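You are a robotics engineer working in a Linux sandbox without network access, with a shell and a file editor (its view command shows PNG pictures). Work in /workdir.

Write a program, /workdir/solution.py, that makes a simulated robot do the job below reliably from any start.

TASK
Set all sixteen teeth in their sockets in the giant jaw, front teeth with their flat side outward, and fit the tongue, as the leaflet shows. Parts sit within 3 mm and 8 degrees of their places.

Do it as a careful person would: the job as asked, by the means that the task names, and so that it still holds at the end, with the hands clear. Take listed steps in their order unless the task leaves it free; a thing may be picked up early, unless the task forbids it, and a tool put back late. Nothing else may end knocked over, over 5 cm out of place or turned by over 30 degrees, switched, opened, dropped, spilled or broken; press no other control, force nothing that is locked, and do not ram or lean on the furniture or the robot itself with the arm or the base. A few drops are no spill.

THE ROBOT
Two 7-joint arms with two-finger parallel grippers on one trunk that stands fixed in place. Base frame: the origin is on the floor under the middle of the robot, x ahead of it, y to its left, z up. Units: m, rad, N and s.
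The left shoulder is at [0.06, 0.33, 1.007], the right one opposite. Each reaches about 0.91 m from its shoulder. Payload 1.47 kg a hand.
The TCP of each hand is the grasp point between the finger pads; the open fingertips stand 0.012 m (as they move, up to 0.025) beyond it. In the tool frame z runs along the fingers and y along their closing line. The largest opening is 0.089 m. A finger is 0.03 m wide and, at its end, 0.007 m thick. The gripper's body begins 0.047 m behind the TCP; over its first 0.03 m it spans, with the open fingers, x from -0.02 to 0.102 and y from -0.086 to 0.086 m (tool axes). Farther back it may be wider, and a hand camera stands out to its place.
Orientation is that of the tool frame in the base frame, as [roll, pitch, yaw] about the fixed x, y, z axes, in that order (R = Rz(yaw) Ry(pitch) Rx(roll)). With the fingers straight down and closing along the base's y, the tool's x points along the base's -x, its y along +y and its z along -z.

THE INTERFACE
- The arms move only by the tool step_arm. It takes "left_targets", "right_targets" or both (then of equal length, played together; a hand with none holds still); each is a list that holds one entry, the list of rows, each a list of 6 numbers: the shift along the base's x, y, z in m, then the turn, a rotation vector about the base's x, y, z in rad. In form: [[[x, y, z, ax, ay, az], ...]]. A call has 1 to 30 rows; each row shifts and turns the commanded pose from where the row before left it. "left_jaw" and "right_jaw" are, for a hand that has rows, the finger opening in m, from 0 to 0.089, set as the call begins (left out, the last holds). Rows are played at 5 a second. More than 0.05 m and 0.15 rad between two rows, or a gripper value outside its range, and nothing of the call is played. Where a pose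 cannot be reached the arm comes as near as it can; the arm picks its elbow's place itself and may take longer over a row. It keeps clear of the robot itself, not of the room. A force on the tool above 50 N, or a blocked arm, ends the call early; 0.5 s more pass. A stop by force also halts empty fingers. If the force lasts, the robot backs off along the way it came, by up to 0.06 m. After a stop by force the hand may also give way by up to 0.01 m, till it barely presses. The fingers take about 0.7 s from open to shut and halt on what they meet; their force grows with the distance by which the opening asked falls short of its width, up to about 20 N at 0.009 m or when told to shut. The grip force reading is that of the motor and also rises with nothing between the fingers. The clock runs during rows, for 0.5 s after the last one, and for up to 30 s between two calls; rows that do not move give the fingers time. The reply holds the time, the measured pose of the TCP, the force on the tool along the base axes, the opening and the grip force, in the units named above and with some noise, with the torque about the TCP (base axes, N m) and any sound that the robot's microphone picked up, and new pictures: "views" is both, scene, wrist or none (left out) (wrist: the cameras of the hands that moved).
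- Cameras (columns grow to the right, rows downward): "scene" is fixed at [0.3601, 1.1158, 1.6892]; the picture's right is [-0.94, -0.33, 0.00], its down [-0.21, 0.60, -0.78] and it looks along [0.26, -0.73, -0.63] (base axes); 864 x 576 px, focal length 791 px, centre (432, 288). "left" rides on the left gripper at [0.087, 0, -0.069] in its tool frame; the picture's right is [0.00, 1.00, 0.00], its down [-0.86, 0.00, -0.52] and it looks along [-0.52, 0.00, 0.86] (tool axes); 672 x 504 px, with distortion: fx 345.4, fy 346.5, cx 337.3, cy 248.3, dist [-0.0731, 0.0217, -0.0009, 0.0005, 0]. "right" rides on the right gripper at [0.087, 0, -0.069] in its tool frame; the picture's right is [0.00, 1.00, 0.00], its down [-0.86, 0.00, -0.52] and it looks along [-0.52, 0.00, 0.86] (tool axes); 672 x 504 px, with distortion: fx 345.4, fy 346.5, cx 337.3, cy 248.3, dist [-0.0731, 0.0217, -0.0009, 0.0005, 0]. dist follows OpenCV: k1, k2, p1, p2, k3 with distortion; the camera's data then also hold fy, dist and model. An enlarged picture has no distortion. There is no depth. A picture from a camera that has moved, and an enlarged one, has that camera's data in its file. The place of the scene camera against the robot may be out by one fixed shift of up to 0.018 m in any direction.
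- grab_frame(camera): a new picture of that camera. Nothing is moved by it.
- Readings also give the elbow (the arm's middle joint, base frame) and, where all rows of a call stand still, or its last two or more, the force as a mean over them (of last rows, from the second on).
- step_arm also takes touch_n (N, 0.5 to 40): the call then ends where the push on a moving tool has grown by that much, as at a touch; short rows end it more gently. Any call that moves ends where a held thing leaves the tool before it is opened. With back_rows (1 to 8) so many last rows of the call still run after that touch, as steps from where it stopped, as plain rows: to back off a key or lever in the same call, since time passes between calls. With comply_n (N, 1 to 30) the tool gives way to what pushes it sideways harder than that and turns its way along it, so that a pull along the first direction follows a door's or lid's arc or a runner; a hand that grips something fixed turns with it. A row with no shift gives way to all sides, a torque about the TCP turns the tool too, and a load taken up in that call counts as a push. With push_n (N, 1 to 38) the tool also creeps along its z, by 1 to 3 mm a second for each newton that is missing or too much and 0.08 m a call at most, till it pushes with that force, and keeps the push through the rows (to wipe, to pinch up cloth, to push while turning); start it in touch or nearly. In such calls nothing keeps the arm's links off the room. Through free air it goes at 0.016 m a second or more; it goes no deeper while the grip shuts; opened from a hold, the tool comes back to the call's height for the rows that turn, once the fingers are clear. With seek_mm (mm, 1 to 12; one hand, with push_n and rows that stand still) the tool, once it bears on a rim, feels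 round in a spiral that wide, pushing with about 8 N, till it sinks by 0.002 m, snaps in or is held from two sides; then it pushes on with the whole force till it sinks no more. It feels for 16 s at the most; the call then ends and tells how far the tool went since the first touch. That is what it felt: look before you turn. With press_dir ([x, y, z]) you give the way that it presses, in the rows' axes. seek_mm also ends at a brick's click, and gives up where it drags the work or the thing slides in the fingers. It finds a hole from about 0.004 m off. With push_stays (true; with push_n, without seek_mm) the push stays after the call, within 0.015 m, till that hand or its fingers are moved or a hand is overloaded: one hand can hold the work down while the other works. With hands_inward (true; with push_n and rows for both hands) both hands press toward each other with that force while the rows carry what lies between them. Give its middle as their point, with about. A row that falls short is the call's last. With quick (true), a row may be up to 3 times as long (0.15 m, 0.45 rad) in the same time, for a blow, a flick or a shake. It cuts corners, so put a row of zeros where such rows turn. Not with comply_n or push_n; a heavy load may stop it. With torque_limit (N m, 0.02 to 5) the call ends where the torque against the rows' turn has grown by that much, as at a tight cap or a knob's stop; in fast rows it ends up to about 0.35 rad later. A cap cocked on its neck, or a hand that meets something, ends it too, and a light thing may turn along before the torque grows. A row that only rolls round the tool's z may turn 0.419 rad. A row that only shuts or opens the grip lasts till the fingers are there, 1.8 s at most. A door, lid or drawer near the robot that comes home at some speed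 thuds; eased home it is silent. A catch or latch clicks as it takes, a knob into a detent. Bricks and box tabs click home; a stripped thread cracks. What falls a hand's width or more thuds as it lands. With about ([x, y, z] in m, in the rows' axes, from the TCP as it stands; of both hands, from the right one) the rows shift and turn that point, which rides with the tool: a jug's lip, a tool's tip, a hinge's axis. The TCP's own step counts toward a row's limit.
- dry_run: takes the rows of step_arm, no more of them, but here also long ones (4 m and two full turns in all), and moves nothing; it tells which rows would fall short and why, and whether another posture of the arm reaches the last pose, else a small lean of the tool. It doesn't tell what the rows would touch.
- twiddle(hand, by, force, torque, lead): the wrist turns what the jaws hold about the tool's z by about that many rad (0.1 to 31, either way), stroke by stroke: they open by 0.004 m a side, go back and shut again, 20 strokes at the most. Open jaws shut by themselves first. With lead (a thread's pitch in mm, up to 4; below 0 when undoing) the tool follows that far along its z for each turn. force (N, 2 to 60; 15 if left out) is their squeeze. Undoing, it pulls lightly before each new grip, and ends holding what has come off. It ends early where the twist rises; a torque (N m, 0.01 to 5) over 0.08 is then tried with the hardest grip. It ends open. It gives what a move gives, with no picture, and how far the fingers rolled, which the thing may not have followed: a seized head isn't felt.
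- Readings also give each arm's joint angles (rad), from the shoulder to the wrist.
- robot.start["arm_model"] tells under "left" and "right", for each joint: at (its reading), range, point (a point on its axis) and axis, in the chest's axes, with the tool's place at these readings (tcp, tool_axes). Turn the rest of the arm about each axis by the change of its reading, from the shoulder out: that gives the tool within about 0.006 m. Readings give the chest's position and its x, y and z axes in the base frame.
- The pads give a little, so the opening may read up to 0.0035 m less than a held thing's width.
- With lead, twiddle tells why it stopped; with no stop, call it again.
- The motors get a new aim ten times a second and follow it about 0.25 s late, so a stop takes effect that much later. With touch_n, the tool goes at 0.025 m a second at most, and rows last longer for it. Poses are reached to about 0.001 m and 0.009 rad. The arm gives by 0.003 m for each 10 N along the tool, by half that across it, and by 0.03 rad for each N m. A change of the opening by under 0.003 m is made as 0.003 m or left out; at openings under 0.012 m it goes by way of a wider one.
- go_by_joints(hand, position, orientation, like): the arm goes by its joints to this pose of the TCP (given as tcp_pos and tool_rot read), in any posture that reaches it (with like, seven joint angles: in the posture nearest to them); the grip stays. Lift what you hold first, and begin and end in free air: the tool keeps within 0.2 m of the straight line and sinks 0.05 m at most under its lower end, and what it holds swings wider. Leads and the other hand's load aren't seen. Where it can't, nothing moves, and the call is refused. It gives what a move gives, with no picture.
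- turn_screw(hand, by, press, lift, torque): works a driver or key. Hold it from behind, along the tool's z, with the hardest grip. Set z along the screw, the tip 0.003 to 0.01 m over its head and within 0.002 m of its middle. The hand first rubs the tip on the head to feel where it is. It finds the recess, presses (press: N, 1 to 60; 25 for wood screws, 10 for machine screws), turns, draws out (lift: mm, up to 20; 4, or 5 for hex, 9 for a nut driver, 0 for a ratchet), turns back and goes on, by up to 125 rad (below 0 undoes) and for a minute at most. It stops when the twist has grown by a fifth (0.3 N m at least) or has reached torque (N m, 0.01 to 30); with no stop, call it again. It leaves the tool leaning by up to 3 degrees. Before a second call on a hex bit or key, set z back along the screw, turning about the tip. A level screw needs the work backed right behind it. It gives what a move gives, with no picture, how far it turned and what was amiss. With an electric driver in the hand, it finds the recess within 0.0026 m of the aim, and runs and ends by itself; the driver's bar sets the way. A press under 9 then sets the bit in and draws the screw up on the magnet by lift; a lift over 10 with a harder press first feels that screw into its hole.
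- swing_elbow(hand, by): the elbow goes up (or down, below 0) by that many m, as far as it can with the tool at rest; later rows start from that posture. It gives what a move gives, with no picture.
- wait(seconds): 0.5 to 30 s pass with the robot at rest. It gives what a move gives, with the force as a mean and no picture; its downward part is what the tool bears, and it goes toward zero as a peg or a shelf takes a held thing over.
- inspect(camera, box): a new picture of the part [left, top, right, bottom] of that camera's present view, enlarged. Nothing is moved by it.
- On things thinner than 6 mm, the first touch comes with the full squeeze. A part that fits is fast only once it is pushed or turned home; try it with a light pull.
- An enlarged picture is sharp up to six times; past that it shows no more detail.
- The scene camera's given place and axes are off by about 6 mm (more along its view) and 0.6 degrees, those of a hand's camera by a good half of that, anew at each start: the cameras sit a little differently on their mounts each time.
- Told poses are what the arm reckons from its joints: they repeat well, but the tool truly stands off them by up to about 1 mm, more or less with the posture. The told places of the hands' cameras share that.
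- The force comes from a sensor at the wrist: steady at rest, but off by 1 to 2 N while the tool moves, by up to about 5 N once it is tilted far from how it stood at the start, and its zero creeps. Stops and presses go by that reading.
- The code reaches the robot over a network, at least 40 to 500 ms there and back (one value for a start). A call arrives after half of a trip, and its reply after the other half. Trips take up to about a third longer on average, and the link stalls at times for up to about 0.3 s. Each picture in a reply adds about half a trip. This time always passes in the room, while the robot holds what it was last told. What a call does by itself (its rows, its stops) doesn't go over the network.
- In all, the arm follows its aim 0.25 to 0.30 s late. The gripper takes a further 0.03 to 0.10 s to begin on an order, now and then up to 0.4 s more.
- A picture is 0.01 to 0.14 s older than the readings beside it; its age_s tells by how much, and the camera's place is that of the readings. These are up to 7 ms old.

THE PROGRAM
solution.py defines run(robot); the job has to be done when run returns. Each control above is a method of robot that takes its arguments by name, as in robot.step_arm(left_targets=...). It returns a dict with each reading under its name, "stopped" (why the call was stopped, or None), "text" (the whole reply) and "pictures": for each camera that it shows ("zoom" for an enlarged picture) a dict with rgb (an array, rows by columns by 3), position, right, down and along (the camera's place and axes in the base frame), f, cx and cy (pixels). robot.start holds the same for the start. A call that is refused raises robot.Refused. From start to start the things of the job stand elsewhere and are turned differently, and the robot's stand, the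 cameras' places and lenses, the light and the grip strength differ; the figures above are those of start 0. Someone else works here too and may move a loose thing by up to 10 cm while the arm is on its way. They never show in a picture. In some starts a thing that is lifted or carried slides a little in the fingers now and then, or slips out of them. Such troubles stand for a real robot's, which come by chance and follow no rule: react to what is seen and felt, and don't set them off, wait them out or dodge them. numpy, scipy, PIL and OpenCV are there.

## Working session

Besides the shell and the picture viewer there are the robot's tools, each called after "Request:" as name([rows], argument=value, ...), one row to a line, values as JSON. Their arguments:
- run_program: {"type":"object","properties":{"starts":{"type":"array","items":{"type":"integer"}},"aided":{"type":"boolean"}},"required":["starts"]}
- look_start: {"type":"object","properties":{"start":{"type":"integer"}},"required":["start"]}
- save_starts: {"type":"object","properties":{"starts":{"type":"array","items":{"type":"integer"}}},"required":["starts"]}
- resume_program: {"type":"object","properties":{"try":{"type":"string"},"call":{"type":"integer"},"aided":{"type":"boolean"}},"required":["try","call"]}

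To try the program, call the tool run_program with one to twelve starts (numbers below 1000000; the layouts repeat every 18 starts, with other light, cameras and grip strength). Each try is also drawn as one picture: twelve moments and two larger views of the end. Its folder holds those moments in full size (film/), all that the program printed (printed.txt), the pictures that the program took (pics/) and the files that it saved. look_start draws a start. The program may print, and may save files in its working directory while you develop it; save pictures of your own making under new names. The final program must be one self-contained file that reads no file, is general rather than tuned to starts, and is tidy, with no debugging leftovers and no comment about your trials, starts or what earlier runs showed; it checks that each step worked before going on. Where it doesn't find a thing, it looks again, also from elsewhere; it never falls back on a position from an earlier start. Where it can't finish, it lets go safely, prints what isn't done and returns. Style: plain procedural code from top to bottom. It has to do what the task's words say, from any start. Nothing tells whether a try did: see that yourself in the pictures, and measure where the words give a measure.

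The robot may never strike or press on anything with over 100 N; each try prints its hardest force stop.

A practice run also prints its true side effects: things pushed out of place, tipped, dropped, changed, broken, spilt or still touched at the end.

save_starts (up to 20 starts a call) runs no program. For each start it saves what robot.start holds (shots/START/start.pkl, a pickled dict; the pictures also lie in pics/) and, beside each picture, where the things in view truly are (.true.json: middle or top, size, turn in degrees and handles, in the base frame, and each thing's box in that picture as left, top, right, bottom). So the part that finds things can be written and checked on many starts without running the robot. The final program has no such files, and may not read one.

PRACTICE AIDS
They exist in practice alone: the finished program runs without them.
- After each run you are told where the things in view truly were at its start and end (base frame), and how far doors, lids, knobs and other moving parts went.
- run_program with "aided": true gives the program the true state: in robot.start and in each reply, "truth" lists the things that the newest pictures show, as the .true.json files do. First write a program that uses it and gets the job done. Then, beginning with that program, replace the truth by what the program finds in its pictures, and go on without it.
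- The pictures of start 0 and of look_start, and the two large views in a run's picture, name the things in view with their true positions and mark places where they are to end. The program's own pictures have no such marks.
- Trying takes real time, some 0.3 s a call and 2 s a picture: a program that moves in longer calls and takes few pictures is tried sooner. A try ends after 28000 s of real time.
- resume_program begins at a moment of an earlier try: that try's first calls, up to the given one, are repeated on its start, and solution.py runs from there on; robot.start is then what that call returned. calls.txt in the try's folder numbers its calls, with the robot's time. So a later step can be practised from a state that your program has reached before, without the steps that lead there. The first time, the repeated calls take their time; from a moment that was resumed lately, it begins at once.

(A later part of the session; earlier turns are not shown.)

```bash
cd /workdir; cat solution.py | sed -n 420,800p
```

```text
    T, found = max((fit([view], T, shapes, (5, 4, 3, 2, 1.5), spread) for T in starts), key=lambda f: agreement(f[1]))
    found = found[(found[:, 7] > 0) & (abs(found[:, 6]) < MM) & (agreement(found) > 0.5)]
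    return carry(inv(T), found[:, :3]), found[:, 3:6] @ view['T'][:3, :3]


def calibrate(views, jaw):
    """Finds the jaw's pose together with each hand's errors, or None if the views do not bear them out."""
    spread = np.r_[np.tile(ERROR_SPREAD, 2), np.array([.01, .01, 20, 50, 50, .15]) * np.repeat([DEG, MM], 3)]
    total = np.zeros(24)
    errors = {'left': total[:9], 'right': total[9:18]}
    for _ in range(3):
        rows, gaps, sound = [], [], []
        for v in views:
            points, normals = sighting(corrected(v, errors[v['hand']]), jaw)
            found, k = np.c_[carry(jaw, points), normals @ v['T'][:3, :3].T], 9 * HANDS.index(v['hand'])
            gaps.append(((v['T'][:3, 3] - found[:, :3]) * found[:, 3:]).sum(1))
            rows.append(np.zeros((len(found), 24)))
            rows[-1][:, k:k + 9] = -np.c_[in_axes(motion_rows(found, v['T'][:3, 3]), v['T']), found[:, 3:]]
            rows[-1][:, 18:] = motion_rows(found, jaw[:3, 3])
            sound += [v['hand']] * bool(len(found) and abs(gaps[-1]).mean() < 2 * MM)
        step = robust_step(np.vstack(rows), np.concatenate(gaps), 1 / 20, 5 * MM, spread, -total)
        total += step
        jaw = frame(step[18:21], jaw[:3, 3] + step[21:]) @ frame(at=-jaw[:3, 3]) @ jaw
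    return (jaw, errors) if min(map(sound.count, HANDS)) >= 2 and len(sound) >= len(views) - 2 else None


def tray_shapes(colour):
    return [(body, coolness, 60) for body in TRAY_BODIES[colour]]


def find_trays(views):
    trays = {colour: find_on_table(views, colour_share(views, TABLE + 0.003, colour, (PALE, RED, OTHER)) ** 3,
                                   bodies[-1], tray_shapes(colour), np.arange(-88, 90, 4) * DEG)
             for colour, bodies in TRAY_BODIES.items()}
    return {colour: T for colour, T in trays.items() if T is not None}


def fixed_solids(jaw, trays):
    solids = [carry(jaw, s) for s in JAW_SOLIDS]
    for colour, T in trays.items():
        solids += [carry(T, s) for s in TRAY_BODIES[colour] + [TONGUE_HOLDER] * (colour == BLUE)]
    return solids


def find_clutter(views, jaw, trays):
    """Height map of all that is neither table nor kit: the space through which no camera saw either."""
    blocks = [(RED, jaw, np.vstack(JAW_SOLIDS))] + [(colour, T, TRAY_BLOCK) for colour, T in trays.items()]
    floors = []
    for v in views:
        seen = classes(v)
        floor = np.where(seen == WOOD, 0, 255).astype(np.uint8)
        for colour, T, body in blocks:
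            within = np.zeros_like(floor)
            paint(within, project(v, carry(T, body)))
            floor[(seen == colour) & ((within > 0) | (colour == BLUE))] = int(body[:, 2].max() / MM)
        floors.append(cv2.dilate(floor, np.ones((3, 3), np.uint8)))
    height = np.full((len(MAP_X), len(MAP_Y)), 0.4, np.float32)
    for level in range(180, -1, -6):
        free = np.any([on_plane(v, f, TABLE + level * MM, 255) <= level for v, f in zip(views, floors)], 0)
        height[free] = level * MM
    table = np.zeros(height.shape, np.uint8)
    paint(table, np.argwhere(ndimage.binary_opening(height == 0, iterations=3))[:, ::-1])
    kit = np.zeros_like(table)
    for solid in fixed_solids(jaw, trays):
        paint(kit, on_grid(solid))
    height[(cv2.dilate(kit, np.ones((3, 3), np.uint8)) > 0) | (table == 0)] = 0
    things, count = ndimage.label(ndimage.binary_opening(height > 0, np.ones((11, 11))))
    pale, clutter = colour_share(views, TABLE, PALE), np.zeros_like(height)
    for k in range(1, count + 1):
        is_leaflet = (pale[things == k] > 0.6).sum() * CELL ** 2 > 0.018
        footprint = ndimage.binary_dilation(things == k, iterations=3)
        clutter[footprint] = np.minimum(height, 1 if is_leaflet else LOW_CLUTTER)[footprint]
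    return clutter, table > 0


def surface_map(solids, clutter):
    """Height above the table of the top of the fixed things, on the map's grid."""
    height = np.zeros(clutter.shape, np.float32)
    for solid in sorted(solids, key=lambda s: s[:, 2].max()):
        top = solid[:, 2].max()
        paint(height, on_grid(solid[solid[:, 2] > top - 2 * MM]), top - TABLE)
    return np.maximum(height, clutter * (ndimage.binary_erosion(clutter, iterations=3) | (clutter > LOW_CLUTTER + MM)))


def on_map(image, points):
    """The map's values under these points."""
    index = np.round((np.asarray(points)[..., :2] - [MAP_X[0], MAP_Y[0]]) / CELL).astype(int)
    return image[np.clip(index[..., 0], 0, len(MAP_X) - 1), np.clip(index[..., 1], 0, len(MAP_Y) - 1)]


# ---------------------------------------------------------------- the teeth and the tongue

def all_turns():
    """Orientations about 15 degrees apart, the upright ones among them."""
    angles = [(round_about, tilt, spin - round_about)
              for tilt in np.linspace(0, np.pi, 13)
              for round_about in np.linspace(0, 2 * np.pi, max(1, round(24 * np.sin(tilt))), endpoint=False)
              for spin in np.arange(24) * 15 * DEG]
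    return Rotation.from_euler('ZYZ', angles).as_matrix().astype(np.float32)


def extent_table(kind):
    """How far the crown reaches from its middle, by latitude and longitude in steps of 3 degrees."""
    tilt, turn = grid(np.arange(61), np.arange(-60, 61)).T * 3 * DEG
    ways = np.c_[np.sin(tilt) * np.cos(turn), np.sin(tilt) * np.sin(turn), np.cos(tilt)]
    return (ways @ (kind['crown'] - kind['middle']).T).max(1).reshape(61, 121).astype(np.float32)


TURNS = all_turns()
EXTENTS = {name: extent_table(kind) for name, kind in KINDS.items()}


def middle_of(part):
    return carry(part['T'], [KINDS[part['kind']]['middle']])[0]


def body_of(part):
    return carry(part['T'], KINDS[part['kind']]['body'])


def patches(view, colour, size):
    """Rates each pixel: 255 on a patch of the colour no larger than a part, 128 on larger ones, 1 elsewhere."""
    seen = classes(view)
    mask = cv2.morphologyEx((seen == colour).astype(np.uint8), cv2.MORPH_OPEN, np.ones((3, 3), np.uint8))
    rating = 1 + 127 * mask
    for contour in cv2.findContours(mask, cv2.RETR_EXTERNAL, cv2.CHAIN_APPROX_SIMPLE)[0]:
        if max(cv2.minAreaRect(contour)[1]) < size * view['f'] / max(view['T'][2, 3] - TABLE - 0.05, 0.1):
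            paint(rating, contour[:, 0], 255)
    return np.where(seen == UNSEEN, np.uint8(0), rating)


def blob_middles(views, colour, surface, table, size):
    """Points above the fixed things that lie on such a patch from nearly every side, the surest first."""
    levels = np.arange(0.005, 0.075, CELL)
    share = np.zeros((len(levels),) + surface.shape, np.float32)
    ratings = [patches(v, colour, size) for v in views]
    for k, z in enumerate(levels):
        rated = np.array([on_plane(v, r, TABLE + z, 0) for v, r in zip(views, ratings)])
        share[k] = (rated.sum(0) / 255 / np.maximum((rated > 0).sum(0), 3)) ** 3 * (z > surface + 0.003) * table
    share = ndimage.gaussian_filter(share, size / 16 / CELL, mode='constant')
    peaks = np.argwhere((share == ndimage.maximum_filter(share, (7, 5, 5))) & (share > 0.13))
    peaks = peaks[np.argsort(-share[tuple(peaks.T)])]
    return np.c_[MAP_X[peaks[:, 1]], MAP_Y[peaks[:, 2]], TABLE + levels[peaks[:, 0]]]


def blob_edges(view, middle, colour, feature, radius):
    """Edges of the patch of colour round a point, without any model of its shape."""
    angle = np.arange(32) * np.pi / 16
    ways = np.c_[np.cos(angle), np.sin(angle)] @ view['T'][:3, :2].T
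    spokes = middle + ways[:, None] * np.linspace(0, radius, 60)[:, None]
    seen = sample(classes(view), project(view, spokes), UNSEEN)
    begin = (seen == colour).argmax(1)
    end = ((seen != colour) & (np.arange(60) > begin[:, None])).argmax(1)
    clear = (begin < 35) & (end > begin + 3) & (seen[np.arange(32), end] != UNSEEN)
    return edges(view, spokes[clear, end[clear]], feature, 1.5 * MM, 20) if clear.sum() >= 10 else np.zeros((0, 8))


def guesses(name, found, middle, count):
    """The poses, well apart, in which this kind of crown best touches the planes found; with their misfits."""
    found = found[found[:, 7] > 0][::max(1, len(found) // 90)]
    normal = found[:, 3:6].astype(np.float32)
    reach = (((found[:, :3] - middle) * normal).sum(1) + found[:, 6]).astype(np.float32)
    x, y, z = np.moveaxis(normal @ TURNS, -1, 0)
    index = np.stack([np.arctan2(y, x) / (3 * DEG) + 60, np.arccos(np.clip(z, -1, 1)) / (3 * DEG)], -1)
    gap = reach - sample(EXTENTS[name], index, 0, cv2.INTER_LINEAR)
    weight, pairs = np.ones_like(gap), (normal[:, :, None] * normal[:, None]).reshape(-1, 9)
    for scale in (3, 1.5, 1.5):
        shift = np.linalg.solve((weight @ pairs).reshape(-1, 3, 3) + 0.01 * np.eye(3),
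                                ((weight * gap) @ normal)[..., None])[..., 0]
        weight = 1 / (1 + ((gap - shift @ normal.T) / (scale * MM)) ** 2)
    misfit, chosen = 1 - weight.mean(1), []
    symmetric = [np.eye(3), np.diag([-1., -1, 1])][:KINDS[name]['ends']]
    for _ in range(count):
        k = misfit.argmin()
        T = frame(at=middle + shift[k] - TURNS[k] @ KINDS[name]['middle'])
        T[:3, :3] = Rotation.from_matrix(TURNS[k]).as_matrix()
        chosen.append((misfit[k], name, T))
        for twin in symmetric:
            misfit[(TURNS * (TURNS[k] @ twin)).sum((1, 2)) > 1 + 2 * np.cos(45 * DEG)] = 2
    return chosen


def tilt_of(T):
    return np.arccos(np.clip(T[..., 2, 2], -1, 1))


def part_shapes(name, with_root):
    kind = KINDS[name]
    return [(kind['crown'], kind['feature'], 32)] + [(kind['root'], likeness, 16)] * with_root


def refine(views, name, T, spread=(20, 20, 20, 10, 10, 10), reaches=(3, 2, 1.5, 1), with_root=False):
    """Fits one kind of part from a first guess. The score tells how well crown and root show there."""
    kind = KINDS[name]
    T, _ = fit(views, T, part_shapes(name, with_root), reaches, spread, kind['middle'])
    crown, root = (outlines(views, T, [shape], 1.5 * MM) for shape in part_shapes(name, True))
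    root = root[carry(inv(T), root[:, :3])[:, 2] < 0.8 * kind['root'][:, 2].max()]
    return dict(kind=name, T=T, socket=None, shows=agreement(crown), score=agreement(crown) + 0.2 * agreement(root, MM))


def tilted(part, tilt):
    """The part's pose, tipped about the middle of its crown to this tilt."""
    T, middle = part['T'], middle_of(part)
    axis = np.cross([0, 0, 1], T[:3, 2])
    return frame(axis / (norm(axis) + 1e-9) * (tilt - tilt_of(T)), middle) @ frame(at=-middle) @ T


def awkwardness(part, surface):
    """How unlikely it is that a part rests like this: sunk into the table, afloat, or at an odd tilt."""
    points, tilt = body_of(part), tilt_of(part['T']) / DEG
    sunk = TABLE - points[:, 2].min()
    afloat = (points[:, 2] - TABLE - on_map(surface, points)).min()
    odd = min(3 * tilt, *[abs(tilt - usual) + rarity for usual, rarity in KINDS[part['kind']]['lies']])
    return 0.02 * np.clip(max(sunk, afloat) / MM - 2.5, 0, 10) + 0.006 * min(odd, 18)


def identify(views, middle, names, surface, also=()):
    """The part of one of these kinds that shows best near the point, or None."""
    colour, radius = (RED, 0.06) if names == ['tongue'] else (PALE, 0.028)
    found = np.vstack([np.zeros((0, 8))] + [blob_edges(v, middle, colour, KINDS[names[0]]['feature'], radius)
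                                            for v in views])
    starts = sum((guesses(name, found, middle, 5) for name in names), []) if found[:, 7].sum() >= 15 else []
    starts = [g[1:] for g in sorted(starts, key=lambda g: g[0])[:7]] + [(p['kind'], p['T']) for p in also]
    fits = sorted((refine(views, name, T) for name, T in starts), key=lambda p: -p['score'])
    for part in fits[:3]:
        if tilt_of(part['T']) < 20 * DEG:
            fits.append(refine(views, part['kind'], tilted(part, 0), (.1, .1, 20, 10, 10, 10)))
        elif abs(tilt_of(part['T']) - 85 * DEG) < 45 * DEG and colour == PALE:
            fits.append(refine(views, part['kind'], tilted(part, 80 * DEG), (4, 4, 20, 10, 10, 10), with_root=True))
    for part in fits:
        part['score'] -= awkwardness(part, surface)
    return max(fits, key=lambda p: p['score'], default=None)


def facing(views, point, count=8):
    """The views that show this point, the nearest first."""
    shown = [v for v in views if not sample(v['hidden'], project(v, point[None, None]), 1).any()]
    return sorted(shown, key=lambda v: norm(v['T'][:3, 3] - point))[:count]


def without(views, parts):
    """The same views with these parts masked out."""
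    masked = [dict(v, hidden=v['hidden'].copy()) for v in views]
    for v in masked:
        for part in parts:
            paint(v['hidden'], project(v, carry(part['T'], KINDS[part['kind']]['crown'])))
    return masked


def overlap(a, b):
    """Whether two findings are too near each other to be two parts."""
    return norm(middle_of(a) - middle_of(b)) < (0.04 if a['kind'] == b['kind'] == 'tongue' else 0.012)


def find_parts(views, surface, table, known):
    """All parts but the known ones, the surest first."""
    parts = []
    for names, colour, size in ((TEETH, PALE, 0.06), (['tongue'], RED, 0.125)):
        for middle in blob_middles(views, colour, surface, table, size)[:36]:
            if all(norm(middle - middle_of(p)) > (0.04 if p['kind'] == 'tongue' and colour == RED else 0.014)
                   for p in parts + known):
                part = identify(facing(views, middle), middle, names, surface)
                if part and part['score'] > 0.45 and not any(overlap(part, p) for p in parts + known):
                    parts.append(part)
    return sorted(parts, key=lambda p: -p['score'])


# ---------------------------------------------------------------- keeping book
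# A part is a dict with its kind, its pose T and the number of its socket, or None while it is loose.

def seated(job):
    return [p for p in job.parts if p['socket'] is not None]


def filled(job):
    return {p['socket'] for p in seated(job)}


def missing(job, name):
    """The empty sockets of one kind."""
    return [i for i, s in enumerate(SOCKETS) if s['kind'] == name and i not in filled(job)]


def others(job, part):
    return [p for p in job.parts if p is not part]


def set_jaw(job, jaw):
    job.jaw = jaw
    for part in seated(job):
        part['T'] = jaw @ SOCKETS[part['socket']]['T']


def note_if_seated(job, part):
    """Books the part into the empty socket in which it stands, if it does."""
    kind = KINDS[part['kind']]
    middle = frame(at=kind['middle'])
    for i in missing(job, part['kind']):
        seat = job.jaw @ SOCKETS[i]['T']
        if any(close(part['T'] @ middle, seat @ frame(end * np.pi * Z) @ middle, 2.5, 12)
               for end in range(kind['ends'])):
            part.update(socket=i, T=seat)


# ---------------------------------------------------------------- planning a grip

MARGINS = (1, 2, 3, 5)                    # mm of room round the fingers
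MARGIN_COSTS = (np.inf, 1.5, 0.7, 0.3)    # what it costs not to have that much
SLACK = 0.004                             # each finger opens this far from the part
CRUISE = TABLE + 0.15                     # height of the TCP on its way
PALM = np.vstack([box((-22, 0, 27), (-52, -26, 0, 26, 52), (-48, -74)), box((-32, 34), (-52, 0, 52), (-100, -125)),
                  box((-55,), (-16, 0, 16), (-83, -101, -119)), box((75, 111), (-13, 13), (-82,)),
                  box((99,), (-13, 13), (-66,))] + [ring(z, 48, 48, 48, 2, 0, 8) for z in (-150, -190, -230, -280)])
WRIST = np.vstack([ring(-20, 55, 55, 55, 2, 0, 8), ring(-50, 30, 30, 30, 2, 0, 8)])
# Tilt, roll and cost of each way to lay a part down. Stood steeply on its tip, the tongue sinks onto its peg.
LYING = [(81, roll, 7) for roll in (0, 90, 180, 270)]
RESTS = dict(incisor=LYING, canine=LYING, premolar=LYING, molar=LYING + [(180, 0, 7)],
             tongue=[(0, 0, 7), (42, 0, 7), (42, 180, 7), (76, 0, 13), (76, 180, 13), (180, 0, 7)])


def densely(body):
    """A lofted body with more rings, 1.5 mm apart."""
    rings = body.reshape(-1, 24, 3)
    heights = rings[:, 0, 2]
    at = np.interp(np.arange(heights[0], heights[-1] + 1.5 * MM, 1.5 * MM), heights, np.arange(len(rings)))
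    low = np.minimum(at.astype(int), len(rings) - 2)
    return (rings[low] + (rings[low + 1] - rings[low]) * (at - low)[:, None, None]).reshape(-1, 3)


def pinches(part):
    """The pieces of a part that the fingers can close on, each with a closing line and a cost.

    A tooth is best held across its crown, else end to end or slantwise; the first slant is level as it lies now.
    The tongue is held across its blade, or else by the peg, from peg to top, or by the faces of its upper edge.
    """
    crown, root = (densely(KINDS[part['kind']][piece]) for piece in ('crown', 'root'))
    if part['kind'] == 'tongue':
        return ([(crown, X + slope * Z, 4 * abs(slope)) for slope in (0, .15, -.15, .3, -.3, .65, -.65)]
                + [(root[root[:, 2] < 0.011], axis, 4) for axis in (X, Y)]
                + [(np.r_[crown, root], Z + slope * X, 4) for slope in (.15, -.15)]
                + [(box((np.copysign(x, part['T'][2, 0]),), (y,), (18.7, 39)), Z, 5)
                   for x in (4, 10) for y in (26, -26)])
    slants = np.arctan2(-part['T'][2, 0], part['T'][2, 1]) + np.arange(6) * 30 * DEG
    return ([(crown, Y, 0), (crown, X, 0.8)] + [(np.r_[crown, root], Z + 0.16 * low, 4) for low in (X, -X, Y, -Y)]
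            + [(crown, np.cos(angle) * X + np.sin(angle) * Y, 5) for angle in slants])


def enters(points, body):
    """Whether any point of each set of points lies in the box round a body."""
    return ((points > body.min(0) - MM) & (points < body.max(0) + MM)).all(-1).any(-1)


def grips_for(part):
    """Every way to hold the part: tool poses in the part's frame, widths and costs.

    The inset is how far the points of contact lie inside the pads' edges; near an edge the part gets squeezed out.
    """
    poses, widths, costs = [], [], []
    bodies = [KINDS[part['kind']][piece] for piece in ('crown', 'root')]
    lean, side, across, inset = grid(np.arange(48) * 7.5 * DEG, (0, np.pi), (-1, -.5, 0, .5, 1), (3, 4.5, 6, 8, 12)).T
    for piece, axis, cost in pinches(part):
        along = piece @ axis / norm(axis)
        width = np.ptp(along)
        nearness = np.exp(np.array([along - along.max(), along.min() - along]) / (0.25 * MM))
        a, b = nearness @ piece / nearness.sum(1)[:, None]
        T = (frame(Rotation.align_vectors([axis], [Y])[0].as_rotvec(), (a + b) / 2) @ FINGERS_DOWN
             @ frame(np.outer(lean, Y)) @ frame(np.outer(side, Z)))
        skew = abs((a - b) / 2 @ T[:, :3, :3])
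        aside = across * np.maximum((15 - np.minimum(inset, 8)) * MM - skew[:, 0], 0)
        T = T @ frame(at=np.c_[aside, 0 * aside, inset * MM + skew[:, 2] - fingertip(width)])
        fouled = sum(enters(carry(T, finger_points(width)), body) for body in bodies if not enters(piece, body))
        poses.append(T)
        widths.append(np.full(len(T), width))
        costs.append(np.where(fouled, np.inf, cost + 0.2 * np.maximum(8 - inset, 0) ** 2 + 0.15 * abs(across)))
    return dict(T=np.concatenate(poses), width=np.concatenate(widths), cost=np.concatenate(costs))


def finger_points(width):
    """Points on all that the fingers sweep between holding this width and letting go."""
    tip, shut = fingertip(width) / MM, width / 2 / MM
    wide = shut + SLACK / MM * (width > 0)
```

```bash
cd /workdir; cat solution.py | sed -n 800,1170p
```

```text
    wide = shut + SLACK / MM * (width > 0)
    half = np.vstack([box((-15, -11, -7, 0, 7, 11, 15), (shut,), tip - np.array([0, 4, 8, 14, 22, 32])),
                      box((-15, -7, 0, 7, 15), (wide + 1.5, wide + 7), tip - np.array([0, 8, 18])),
                      box((-8, 0, 8), (wide + 12,), tip - np.array([8, 18, 30]))]
                     + [box((-15, 0, 15), (wide + out,), (tip - back,))
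                        for out, back in ((22, 40), (32, 56), (50, 72))])
    return np.vstack([half, half * [1, -1, 1]])


def ceilings(job, parts):
    """Height maps with 1 mm cells, in 0.1 mm: how high a point must be to keep each margin from the fixed things
    and from these parts."""
    height = cv2.resize((job.clutter * 1e4).astype(np.int16), None, fx=4, fy=4, interpolation=cv2.INTER_NEAREST)
    height[:max(0, 4 * job.table.any(1).argmax() - 20)] = -1000
    solids = fixed_solids(job.jaw, job.trays) + [carry(p['T'], densely(KINDS[p['kind']][piece]))
                                                 for p in parts for piece in ('crown', 'root')]
    slices = [(z[z <= level].max(), solid[z > level - 1.5]) for solid in solids for z in [(solid[:, 2] - TABLE) / MM]
              for level in np.unique(np.ceil(z / 1.5)) * 1.5]
    kit = np.full_like(height, -1000)
    for top, points in sorted(slices, key=lambda s: s[0]):
        paint(kit, on_grid(points, MM), int(top * 10))
    return [cv2.dilate(np.maximum(height, kit), cv2.getStructuringElement(cv2.MORPH_ELLIPSE, (2 * m - 1,) * 2))
            + np.int16(8 * m - 8) for m in MARGINS]


def clear_round(job, part):
    """Sets the ceilings for moving this part. Clutter that was mapped on the very spot where it lies is the part."""
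    if body_of(part)[:, 2].min() < TABLE + 0.005:
        paint(job.clutter, on_grid(carry(part['T'], KINDS[part['kind']]['body'] * [1.2, 1.2, 1])), 0)
    job.ceilings = ceilings(job, others(job, part))


def touching(ceiling_maps, points):
    """For each map, whether any point of each set of points lies under it."""
    rows, columns = ceiling_maps[0].shape
    cell = (np.clip((points[..., 0] - MAP_X[0]) / MM + 0.5, 0, rows - 1).astype(np.int32) * columns
            + np.clip((points[..., 1] - MAP_Y[0]) / MM + 0.5, 0, columns - 1).astype(np.int32))
    return [((points[..., 2] - TABLE) * 1e4 < ceiling.take(cell)).any(-1) for ceiling in ceiling_maps]


def wrist_of(hand, T):
    """Where the last bending joint lies for this tool pose."""
    behind = T[..., :3, 3] - 0.247 * T[..., :3, 2]
    aside = np.cross(T[..., :3, 2], np.cross(SHOULDER[hand] - behind, T[..., :3, 2]))
    return behind + 0.076 * aside / norm(aside, axis=-1, keepdims=True)


def stretch(hand, T):
    """How far the arm has to reach for this tool pose; it is straight at 0.649."""
    return norm(wrist_of(hand, T) - SHOULDER[hand], axis=-1)


def bearing(hand, point):
    """Azimuth of a point as seen from the shoulder."""
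    return np.arctan2(point[..., 1] - SHOULDER[hand][1], point[..., 0] - SHOULDER[hand][0])


def wrapped(angle):
    return (angle + np.pi) % (2 * np.pi) - np.pi


def swing_of(T):
    """The tool's turn about its own axis, as the azimuth that its x axis has once it is tipped upright."""
    return np.arctan2(T[..., 1, 0] + T[..., 0, 1], T[..., 0, 0] - T[..., 1, 1])


def above(T, height=CRUISE):
    T = T.copy()
    T[..., 2, 3] = np.maximum(T[..., 2, 3], height)
    return T


def grip_costs(job, grips, T):
    """For each hand and grip, the cost of holding a part that stands at T; infinite where that cannot be."""
    tool = T @ grips['T']
    lean, roll = np.pi - tilt_of(tool), np.arcsin(np.clip(abs(tool[:, 2, 1]), 0, 1))
    cost = np.full((2, len(tool)), np.inf, np.float32)
    some = np.flatnonzero((lean < 76 * DEG) & (roll < 50 * DEG))
    for row, hand in zip(cost, HANDS):
        reach = np.maximum(stretch(hand, tool[some]), stretch(hand, above(tool[some])))
        twist = abs(wrapped(swing_of(tool[some]) - bearing(hand, tool[some, :3, 3] - 0.2 * tool[some, :3, 2])))
        able = (reach < 0.636) & (twist < 155 * DEG)
        k = some[able]
        row[k] = ((lean[k] / (45 * DEG)) ** 3 + 0.3 * lean[k] + (roll[k] / (20 * DEG)) ** 2
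                  + (twist[able] / (140 * DEG)) ** 4 + np.maximum(reach[able] - 0.6, 0) / 0.04
                  + np.select(touching(job.ceilings[-1:], wrist_of(hand, tool[k])[:, None] + WRIST), [np.inf]))
    for width in np.unique(grips['width']):
        k = np.flatnonzero(np.isfinite(cost).any(0) & (grips['width'] == width))
        cost[:, k] += np.select(touching(job.ceilings[-1:], carry(tool[k], PALM)), [np.inf])
        k = k[np.isfinite(cost[:, k]).any(0)]
        cost[:, k] += np.select(touching(job.ceilings, carry(tool[k], finger_points(width))), MARGIN_COSTS)
    for hand, failed in job.failures:
        cost[HANDS.index(hand), close(tool, failed, 15, 25)] += 3
        cost[:, close(tool, failed, 25, 181) & (abs(tool[:, :3, 1] @ failed[:3, 1]) > 0.93)] += 2
    return cost


def anchor(job, stop):
    """Pose of the thing that a place belongs to."""
    return job.jaw if stop['on'] == 'jaw' else job.trays.get(stop['on'], np.eye(4))


def seat_of(job, stop):
    return anchor(job, stop) @ stop['T']


def is_free(job, T, moving):
    """Whether no other loose part stands in or lies over this seat."""
    mouth = carry(T, [[0, 0, 0.032]])[0]
    return all(p is moving or p['socket'] is not None or norm(body_of(p) - mouth, axis=1).min() > 0.019
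               for p in job.parts)


def seat_stops(job, part, seats, lifts, cost):
    """Places to let go of the part in these holes, at the bottom or a little above it."""
    return [dict(seat, T=seat['T'] @ frame([0, 0, end * np.pi]), lift=lift * MM, cost=cost + (lift / 6) ** 1.5)
            for seat in seats if seat['kind'] == part['kind'] and is_free(job, seat_of(job, seat), part)
            for end in range(KINDS[part['kind']]['ends']) for lift in lifts]


def socket_stops(job, part):
    """The arch is filled from the middle outward, so that each tooth meets one neighbour only."""
    empty = [dict(SOCKETS[i], on='jaw', socket=i) for i in missing(job, part['kind'])]
    next_up = [s for s in empty if not any(e['socket'] == s['socket'] - 2 for e in empty)]
    return [] if job.stale else seat_stops(job, part, next_up, (1, 4, 8, 11), 0)


def hole_stops(job, part):
    """Empty holes of the trays, in which a tooth can stand to be gripped anew."""
    return seat_stops(job, part, [hole for hole in HOLES if hole['on'] in job.trays], (1, 5), 4)


def open_spots(job, part):
    """The points of the map, with a rating of how well the part could lie at each: free all round and within reach."""
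    room = ndimage.distance_transform_edt(job.ceilings[0][::4, ::4] < 20) * CELL
    inland = ndimage.distance_transform_edt(job.table) * CELL - 0.025 * (part['kind'] == 'tongue')
    points = grid(MAP_X, MAP_Y).reshape(room.shape + (2,))
    far = np.min([norm(points - shoulder[:2], axis=-1) for shoulder in SHOULDER.values()], 0)
    merit = np.minimum(room, 0.055) + np.minimum(inland, 0.06) - 0.4 * np.maximum(far - 0.68, 0)
    return points, merit - 0.1 * ((room < 0.02) | (inland < 0.036) | (far > 0.85))


def table_stops(job, part):
    """Ways to lay the part down at a few open spots of the table."""
    body, stops = KINDS[part['kind']]['body'], []
    points, merit = open_spots(job, part)
    for _ in range(4):
        spot = np.unravel_index(merit.argmax(), merit.shape)
        for tilt, roll, cost in RESTS[part['kind']] if merit[spot] > 0.015 else []:
            for turn in range(0, 360, 30):
                T = frame(turn * DEG * Z) @ frame(tilt * DEG * X) @ frame(roll * DEG * Z)
                laid = carry(T, body)
                T = frame(at=[*(points[spot] - laid.mean(0)[:2]), TABLE - laid[:, 2].min()]) @ T
                shadow = carry(T, body * [1.3, 1.3, 1]) * [1, 1, 0] + [0, 0, TABLE + 0.004]
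                if not touching(job.ceilings[-1:], shadow)[0]:
                    stops.append(dict(on='table', T=T, lift=0.001, cost=cost + 30 * (0.115 - merit[spot])))
        merit[norm(points - points[spot], axis=-1) < 0.2] = -1
    return stops


def plan(job, part, grips, start, barred=(), worst_rest=np.inf):
    """The best next move of a part (None if there is none), and what each hand and grip would cost from there on.

    Plans backward from the sockets, and adds tray holes and then the table as stops till there is a good way.
    `start` is what each hand and grip cost to begin with; a stop's `rest` is the cost of all moves after it.
    """
    stops, costs, best = [], [], dict(cost=np.inf)
    onward = np.full(start.shape, np.inf)
    for stage, (stops_at, good) in enumerate(((socket_stops, 7), (hole_stops, 16), (table_stops, 0))):
        for stop in stops_at(job, part):
            stops.append(dict(stop, rest=0 if stage == 0 else np.inf))
            costs.append(grip_costs(job, grips, raised(seat_of(job, stop), stop['lift'])))
        for again in range(2 * stage + 1):
            for stop, cost in zip(stops, costs) if again else ():
                stop['rest'] = min(stop['rest'], (cost + onward + grips['cost']).min())
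            for stop, cost in zip(stops, costs):
                onward = np.minimum(onward, cost + stop['cost'] + stop['rest'])
        for stop, cost in zip(stops, costs):
            total = start + cost + stop['cost'] + min(stop['rest'], worst_rest)
            if total.min() < best['cost'] and stop['on'] not in barred:
                hand, k = np.unravel_index(total.argmin(), total.shape)
                best = dict(cost=total.min(), hand=HANDS[hand], grip=grips['T'][k], width=grips['width'][k], stop=stop)
        if best['cost'] < good:
            break
    return best, onward + grips['cost']


# ---------------------------------------------------------------- planning a push

PUSH_STEP = 0.005


def push_table():
    """Ways to hold the shut fingers for a push along x, at each step of a line that passes over the origin."""
    azimuth, lean, swing = grid(np.arange(12) * 30 * DEG, np.arange(5) * 15 * DEG, np.arange(4) * 90 * DEG).T
    T = (frame(np.c_[np.cos(azimuth), np.sin(azimuth), 0 * lean] * lean[:, None]) @ frame(np.outer(swing, Z))
         @ FINGERS_DOWN @ frame(at=-fingertip(0) * Z))
    T[:, 2, 3] += 0.004 - carry(T, finger_points(0))[..., 2].min(1)
    T = frame(at=np.outer(np.arange(-14, 15) * PUSH_STEP, X))[:, None] @ T
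    return dict(T=T.reshape(-1, 4, 4), width=np.zeros(T.shape[:2]).ravel(), cost=1.5 * abs(np.cos(swing)))


PUSHES = push_table()


def plan_push(job, part, grips, onward, limit):
    """Hand, first and last pose of the best straight push, if with all later moves it costs less than the limit.

    Where no single push makes a grip possible, the one that gains most room is taken.
    """
    kind, steps = KINDS[part['kind']], np.arange(29)[:, None]
    body = carry(part['T'], np.vstack([densely(kind['crown']), densely(kind['root'])])[::5] * [0.85, 0.85, 1])
    centre = carry(part['T'], [0.85 * kind['middle']])[0]
    with_part = SimpleNamespace(ceilings=ceilings(job, job.parts), failures=job.failures)
    inland, merit, best = ndimage.distance_transform_edt(job.table) * CELL, open_spots(job, part)[1], None
    for heading in np.arange(0, 360, 10) * DEG:
        line = frame(heading * Z, [*centre[:2], body_of(part)[:, 2].min()])
        shifts = np.outer(np.arange(1, 15) * PUSH_STEP, line[:3, 0])
        blocked = touching(job.ceilings[:1], body + shifts[:, None] + 0.002 * Z)[0]
        blocked |= on_map(inland, centre + shifts) < min(0.05, on_map(inland, centre))
        if blocked[:3].any():
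            continue
        clear, path = (grip_costs(world, PUSHES, line).reshape(2, 29, -1) for world in (with_part, job))
        first = 14 - np.isfinite(clear[:, 14::-1]).argmax(1)[:, None]
        path = np.maximum(path, np.take_along_axis(clear, first, 1))
        for n in [n for n in (3, 6, 10, 14) if not blocked[:n].any()]:
            cost = np.where((steps >= first) & (steps <= first + n + 1), path, 0).max(1) + PUSHES['cost'] + 8 + n / 5
            if cost.min() < limit:
                after = (grip_costs(job, grips, frame(at=shifts[n - 1]) @ part['T']) + onward).min()
                gain = on_map(merit, centre + shifts[n - 1]) - on_map(merit, centre)
                total = cost.min() + min(after, 120 - 300 * gain if gain > 0 else np.inf)
                if total < limit:
                    hand, k = np.unravel_index(cost.argmin(), cost.shape)
                    begin = line @ PUSHES['T'].reshape(29, -1, 4, 4)[first[hand, 0, k], k]
                    limit, best = total, (HANDS[hand], begin, frame(at=(n + 1) * shifts[0]) @ begin)
    return best


# ---------------------------------------------------------------- moving and looking

NARROW = 0.015    # opening at which the fingers hide little
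LINKS = (0.2977, 0.3512)    # upper arm and forearm
HOVER = 0.04      # how far above its goal the hand stops to look


def ask(job, control, **arguments):
    """Calls the robot and keeps the newest of each reading."""
    job.now = {**job.now, **getattr(job.robot, control)(**arguments)}
    return job.now


def tool_of(job, hand):
    turn = Rotation.from_euler('xyz', job.now[hand + '_tool_rot']).as_rotvec()
    return frame(turn, job.now[hand + '_tcp_pos'] + job.errors[hand][6:])


def opening(job, hand):
    return job.now[hand + '_gripper_width']


def coordinates(hand, T, twist=0):
    """A tool pose as position, lean and swing; of the swing's values, the nearest to this twist of the wrist."""
    heading = bearing(hand, T[:3, 3] - 0.2 * T[:3, 2]) + twist
    swing = heading + wrapped(swing_of(T) - heading)
    return np.r_[T[:3, 3], turn_of(T @ FINGERS_DOWN @ frame([0, 0, -swing]))[:2], swing]


def rows_through(job, hand, poses, step):
    """The rows for step_arm that lead through these poses, with a halt at each corner."""
    twist = job.now[hand + '_joint angles'][6] * (1 if hand == 'left' else -1)
    corners = [coordinates(hand, tool_of(job, hand), twist)] + [coordinates(hand, T) for T in poses]
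    rows = []
    for a, b in zip(corners, corners[1:]):
        count = max(norm((b - a)[:3]) / step, (norm((b - a)[3:5]) + abs(b - a)[5]) / 0.13)
        way = np.linspace(a, b, int(count) + 2)
        turns = frame(way[:, 3:] * [1, 1, 0]) @ frame(way[:, 3:] * [0, 0, 1])
        rows += np.c_[np.diff(way[:, :3], axis=0), turn_of(turns[1:] @ inv(turns[:-1]))].tolist()
        rows += [[0.0] * 6] * int(count > 0.5 and b is not corners[-1])
    return rows


def move(job, ways, jaw=None, step=0.04, rest=1, **options):
    """Moves each hand through its list of poses. True if all have arrived."""
    rows = {hand: rows_through(job, hand, poses, step) for hand, poses in ways.items()}
    count = max(map(len, rows.values())) + rest
    options.update({hand + '_jaw': float(jaw) for hand in ways if jaw is not None})
    for first in range(0, count, 30):
        targets = {hand + '_targets': [(rows[hand] + [[0.0] * 6] * count)[:count][first:first + 30]] for hand in ways}
        if ask(job, 'step_arm', **targets, **options)['stopped']:
            return False
    return all(close(tool_of(job, hand), poses[-1], 3, 2.5) for hand, poses in ways.items())


def set_fingers(job, hand, width):
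    ask(job, 'step_arm', **{hand + '_targets': [[[0.0] * 6] * 4], hand + '_jaw': float(width)})


def eye_pose(job, hand, eye, pitch):
    """The tool pose that puts the camera here, pulled in toward the shoulder as far as the arm's reach needs."""
    T = frame([0, 0, bearing(hand, eye)]) @ FINGERS_DOWN @ frame([0, pitch * DEG, 0])
    T[:3, 3] = eye - T[:3, :3] @ job.cameras[hand]['T'][:3, 3]
    while stretch(hand, T) > 0.63:
        T[:2, 3] += 0.01 * (SHOULDER[hand] - T[:3, 3])[:2]
    return T


def posture(hand, T):
    """Joint angles that come near this tool pose with the elbow on top."""
    arm, side = wrist_of(hand, T) - SHOULDER[hand], -1 if hand == 'left' else 1
    reach, heading, slope = min(norm(arm), 0.648), np.arctan2(arm[1], arm[0]), np.arccos(arm[2] / norm(arm))
    upper, fore = (np.arccos((a * a + reach ** 2 - b * b) / (2 * a * reach)) for a, b in (LINKS, LINKS[::-1]))
    upper, fore = slope - upper - 0.177, slope + fore + 0.223
    tool = np.arctan2(T[:2, 2] @ [np.cos(heading), np.sin(heading)], T[2, 2]) % (2 * np.pi)
    return [side * heading, upper, 0, fore - upper, 0, tool - fore, -side * wrapped(swing_of(T) - heading)]


def fly(job, hand, goal, height=CRUISE + 0.01):
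    """Goes up, and then by the joints to this height above the goal; that keeps the arm from winding itself up."""
    if tool_of(job, hand)[2, 3] < height - 0.005:
        move(job, {hand: [above(tool_of(job, hand), height)]}, rest=0)
    T = above(goal, height)
    try:
        ask(job, 'go_by_joints', hand=hand, position=(T[:3, 3] - job.errors[hand][6:]).tolist(),
            orientation=Rotation.from_matrix(T[:3, :3]).as_euler('xyz').tolist(),
            like=[float(q) for q in posture(hand, T)])
    except job.robot.Refused:
        move(job, {hand: [T]})


def park(job, hand):
    """Takes the hand out of the way, high beside its shoulder."""
    eye = np.array([0.45, SHOULDER[hand][1] * 1.6, 1.13])
    goal = eye_pose(job, hand, eye, 31)
    if not close(tool_of(job, hand), goal, 30, 30):
        fly(job, hand, goal)


def travel(job, hand, goal, jaw):
    """Parks the other hand, then brings this empty one to the goal from above."""
    park(job, HANDS[1 - HANDS.index(hand)])
    fly(job, hand, goal)
    return move(job, {hand: [goal]}, jaw)


def bring(job, hand, goal):
    """Carries a part to the goal, low and straight if the arm can."""
    if move(job, {hand: [above(tool_of(job, hand)), above(goal), goal]}) or not holds(job, hand):
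        return holds(job, hand)
    fly(job, hand, goal, CRUISE + 0.03)
    return move(job, {hand: [goal]}) and holds(job, hand)


def photo(job, hand, point=None, size=0.07):
    """A view from the hand's camera; with a point, an enlarged one that shows about this size round it."""
    camera = job.cameras[hand]
    if point is None:
        picture = ask(job, 'grab_frame', camera=hand)['pictures'][hand]
    else:
        lens, full = dict(camera, T=tool_of(job, hand) @ camera['T']), np.array(camera['hidden'].shape[::-1])
        half = full * np.clip(size * lens['f'] / norm(point - lens['T'][:3, 3]) / full[1], 1 / 6, 1) / 2
        centre = np.clip(project(lens, point), half, full - half)
        area = np.r_[centre - half, centre + half].round().astype(int).tolist()
        picture = ask(job, 'inspect', camera=hand, box=area)['pictures']['zoom']
    return make_view(picture, hand, tool_of(job, hand), opening(job, hand), job.errors[hand], job.gains[hand])


def close_up(job, hand, part):
    return photo(job, hand, middle_of(part), KINDS[part['kind']]['field'])


def sweep(job):
```

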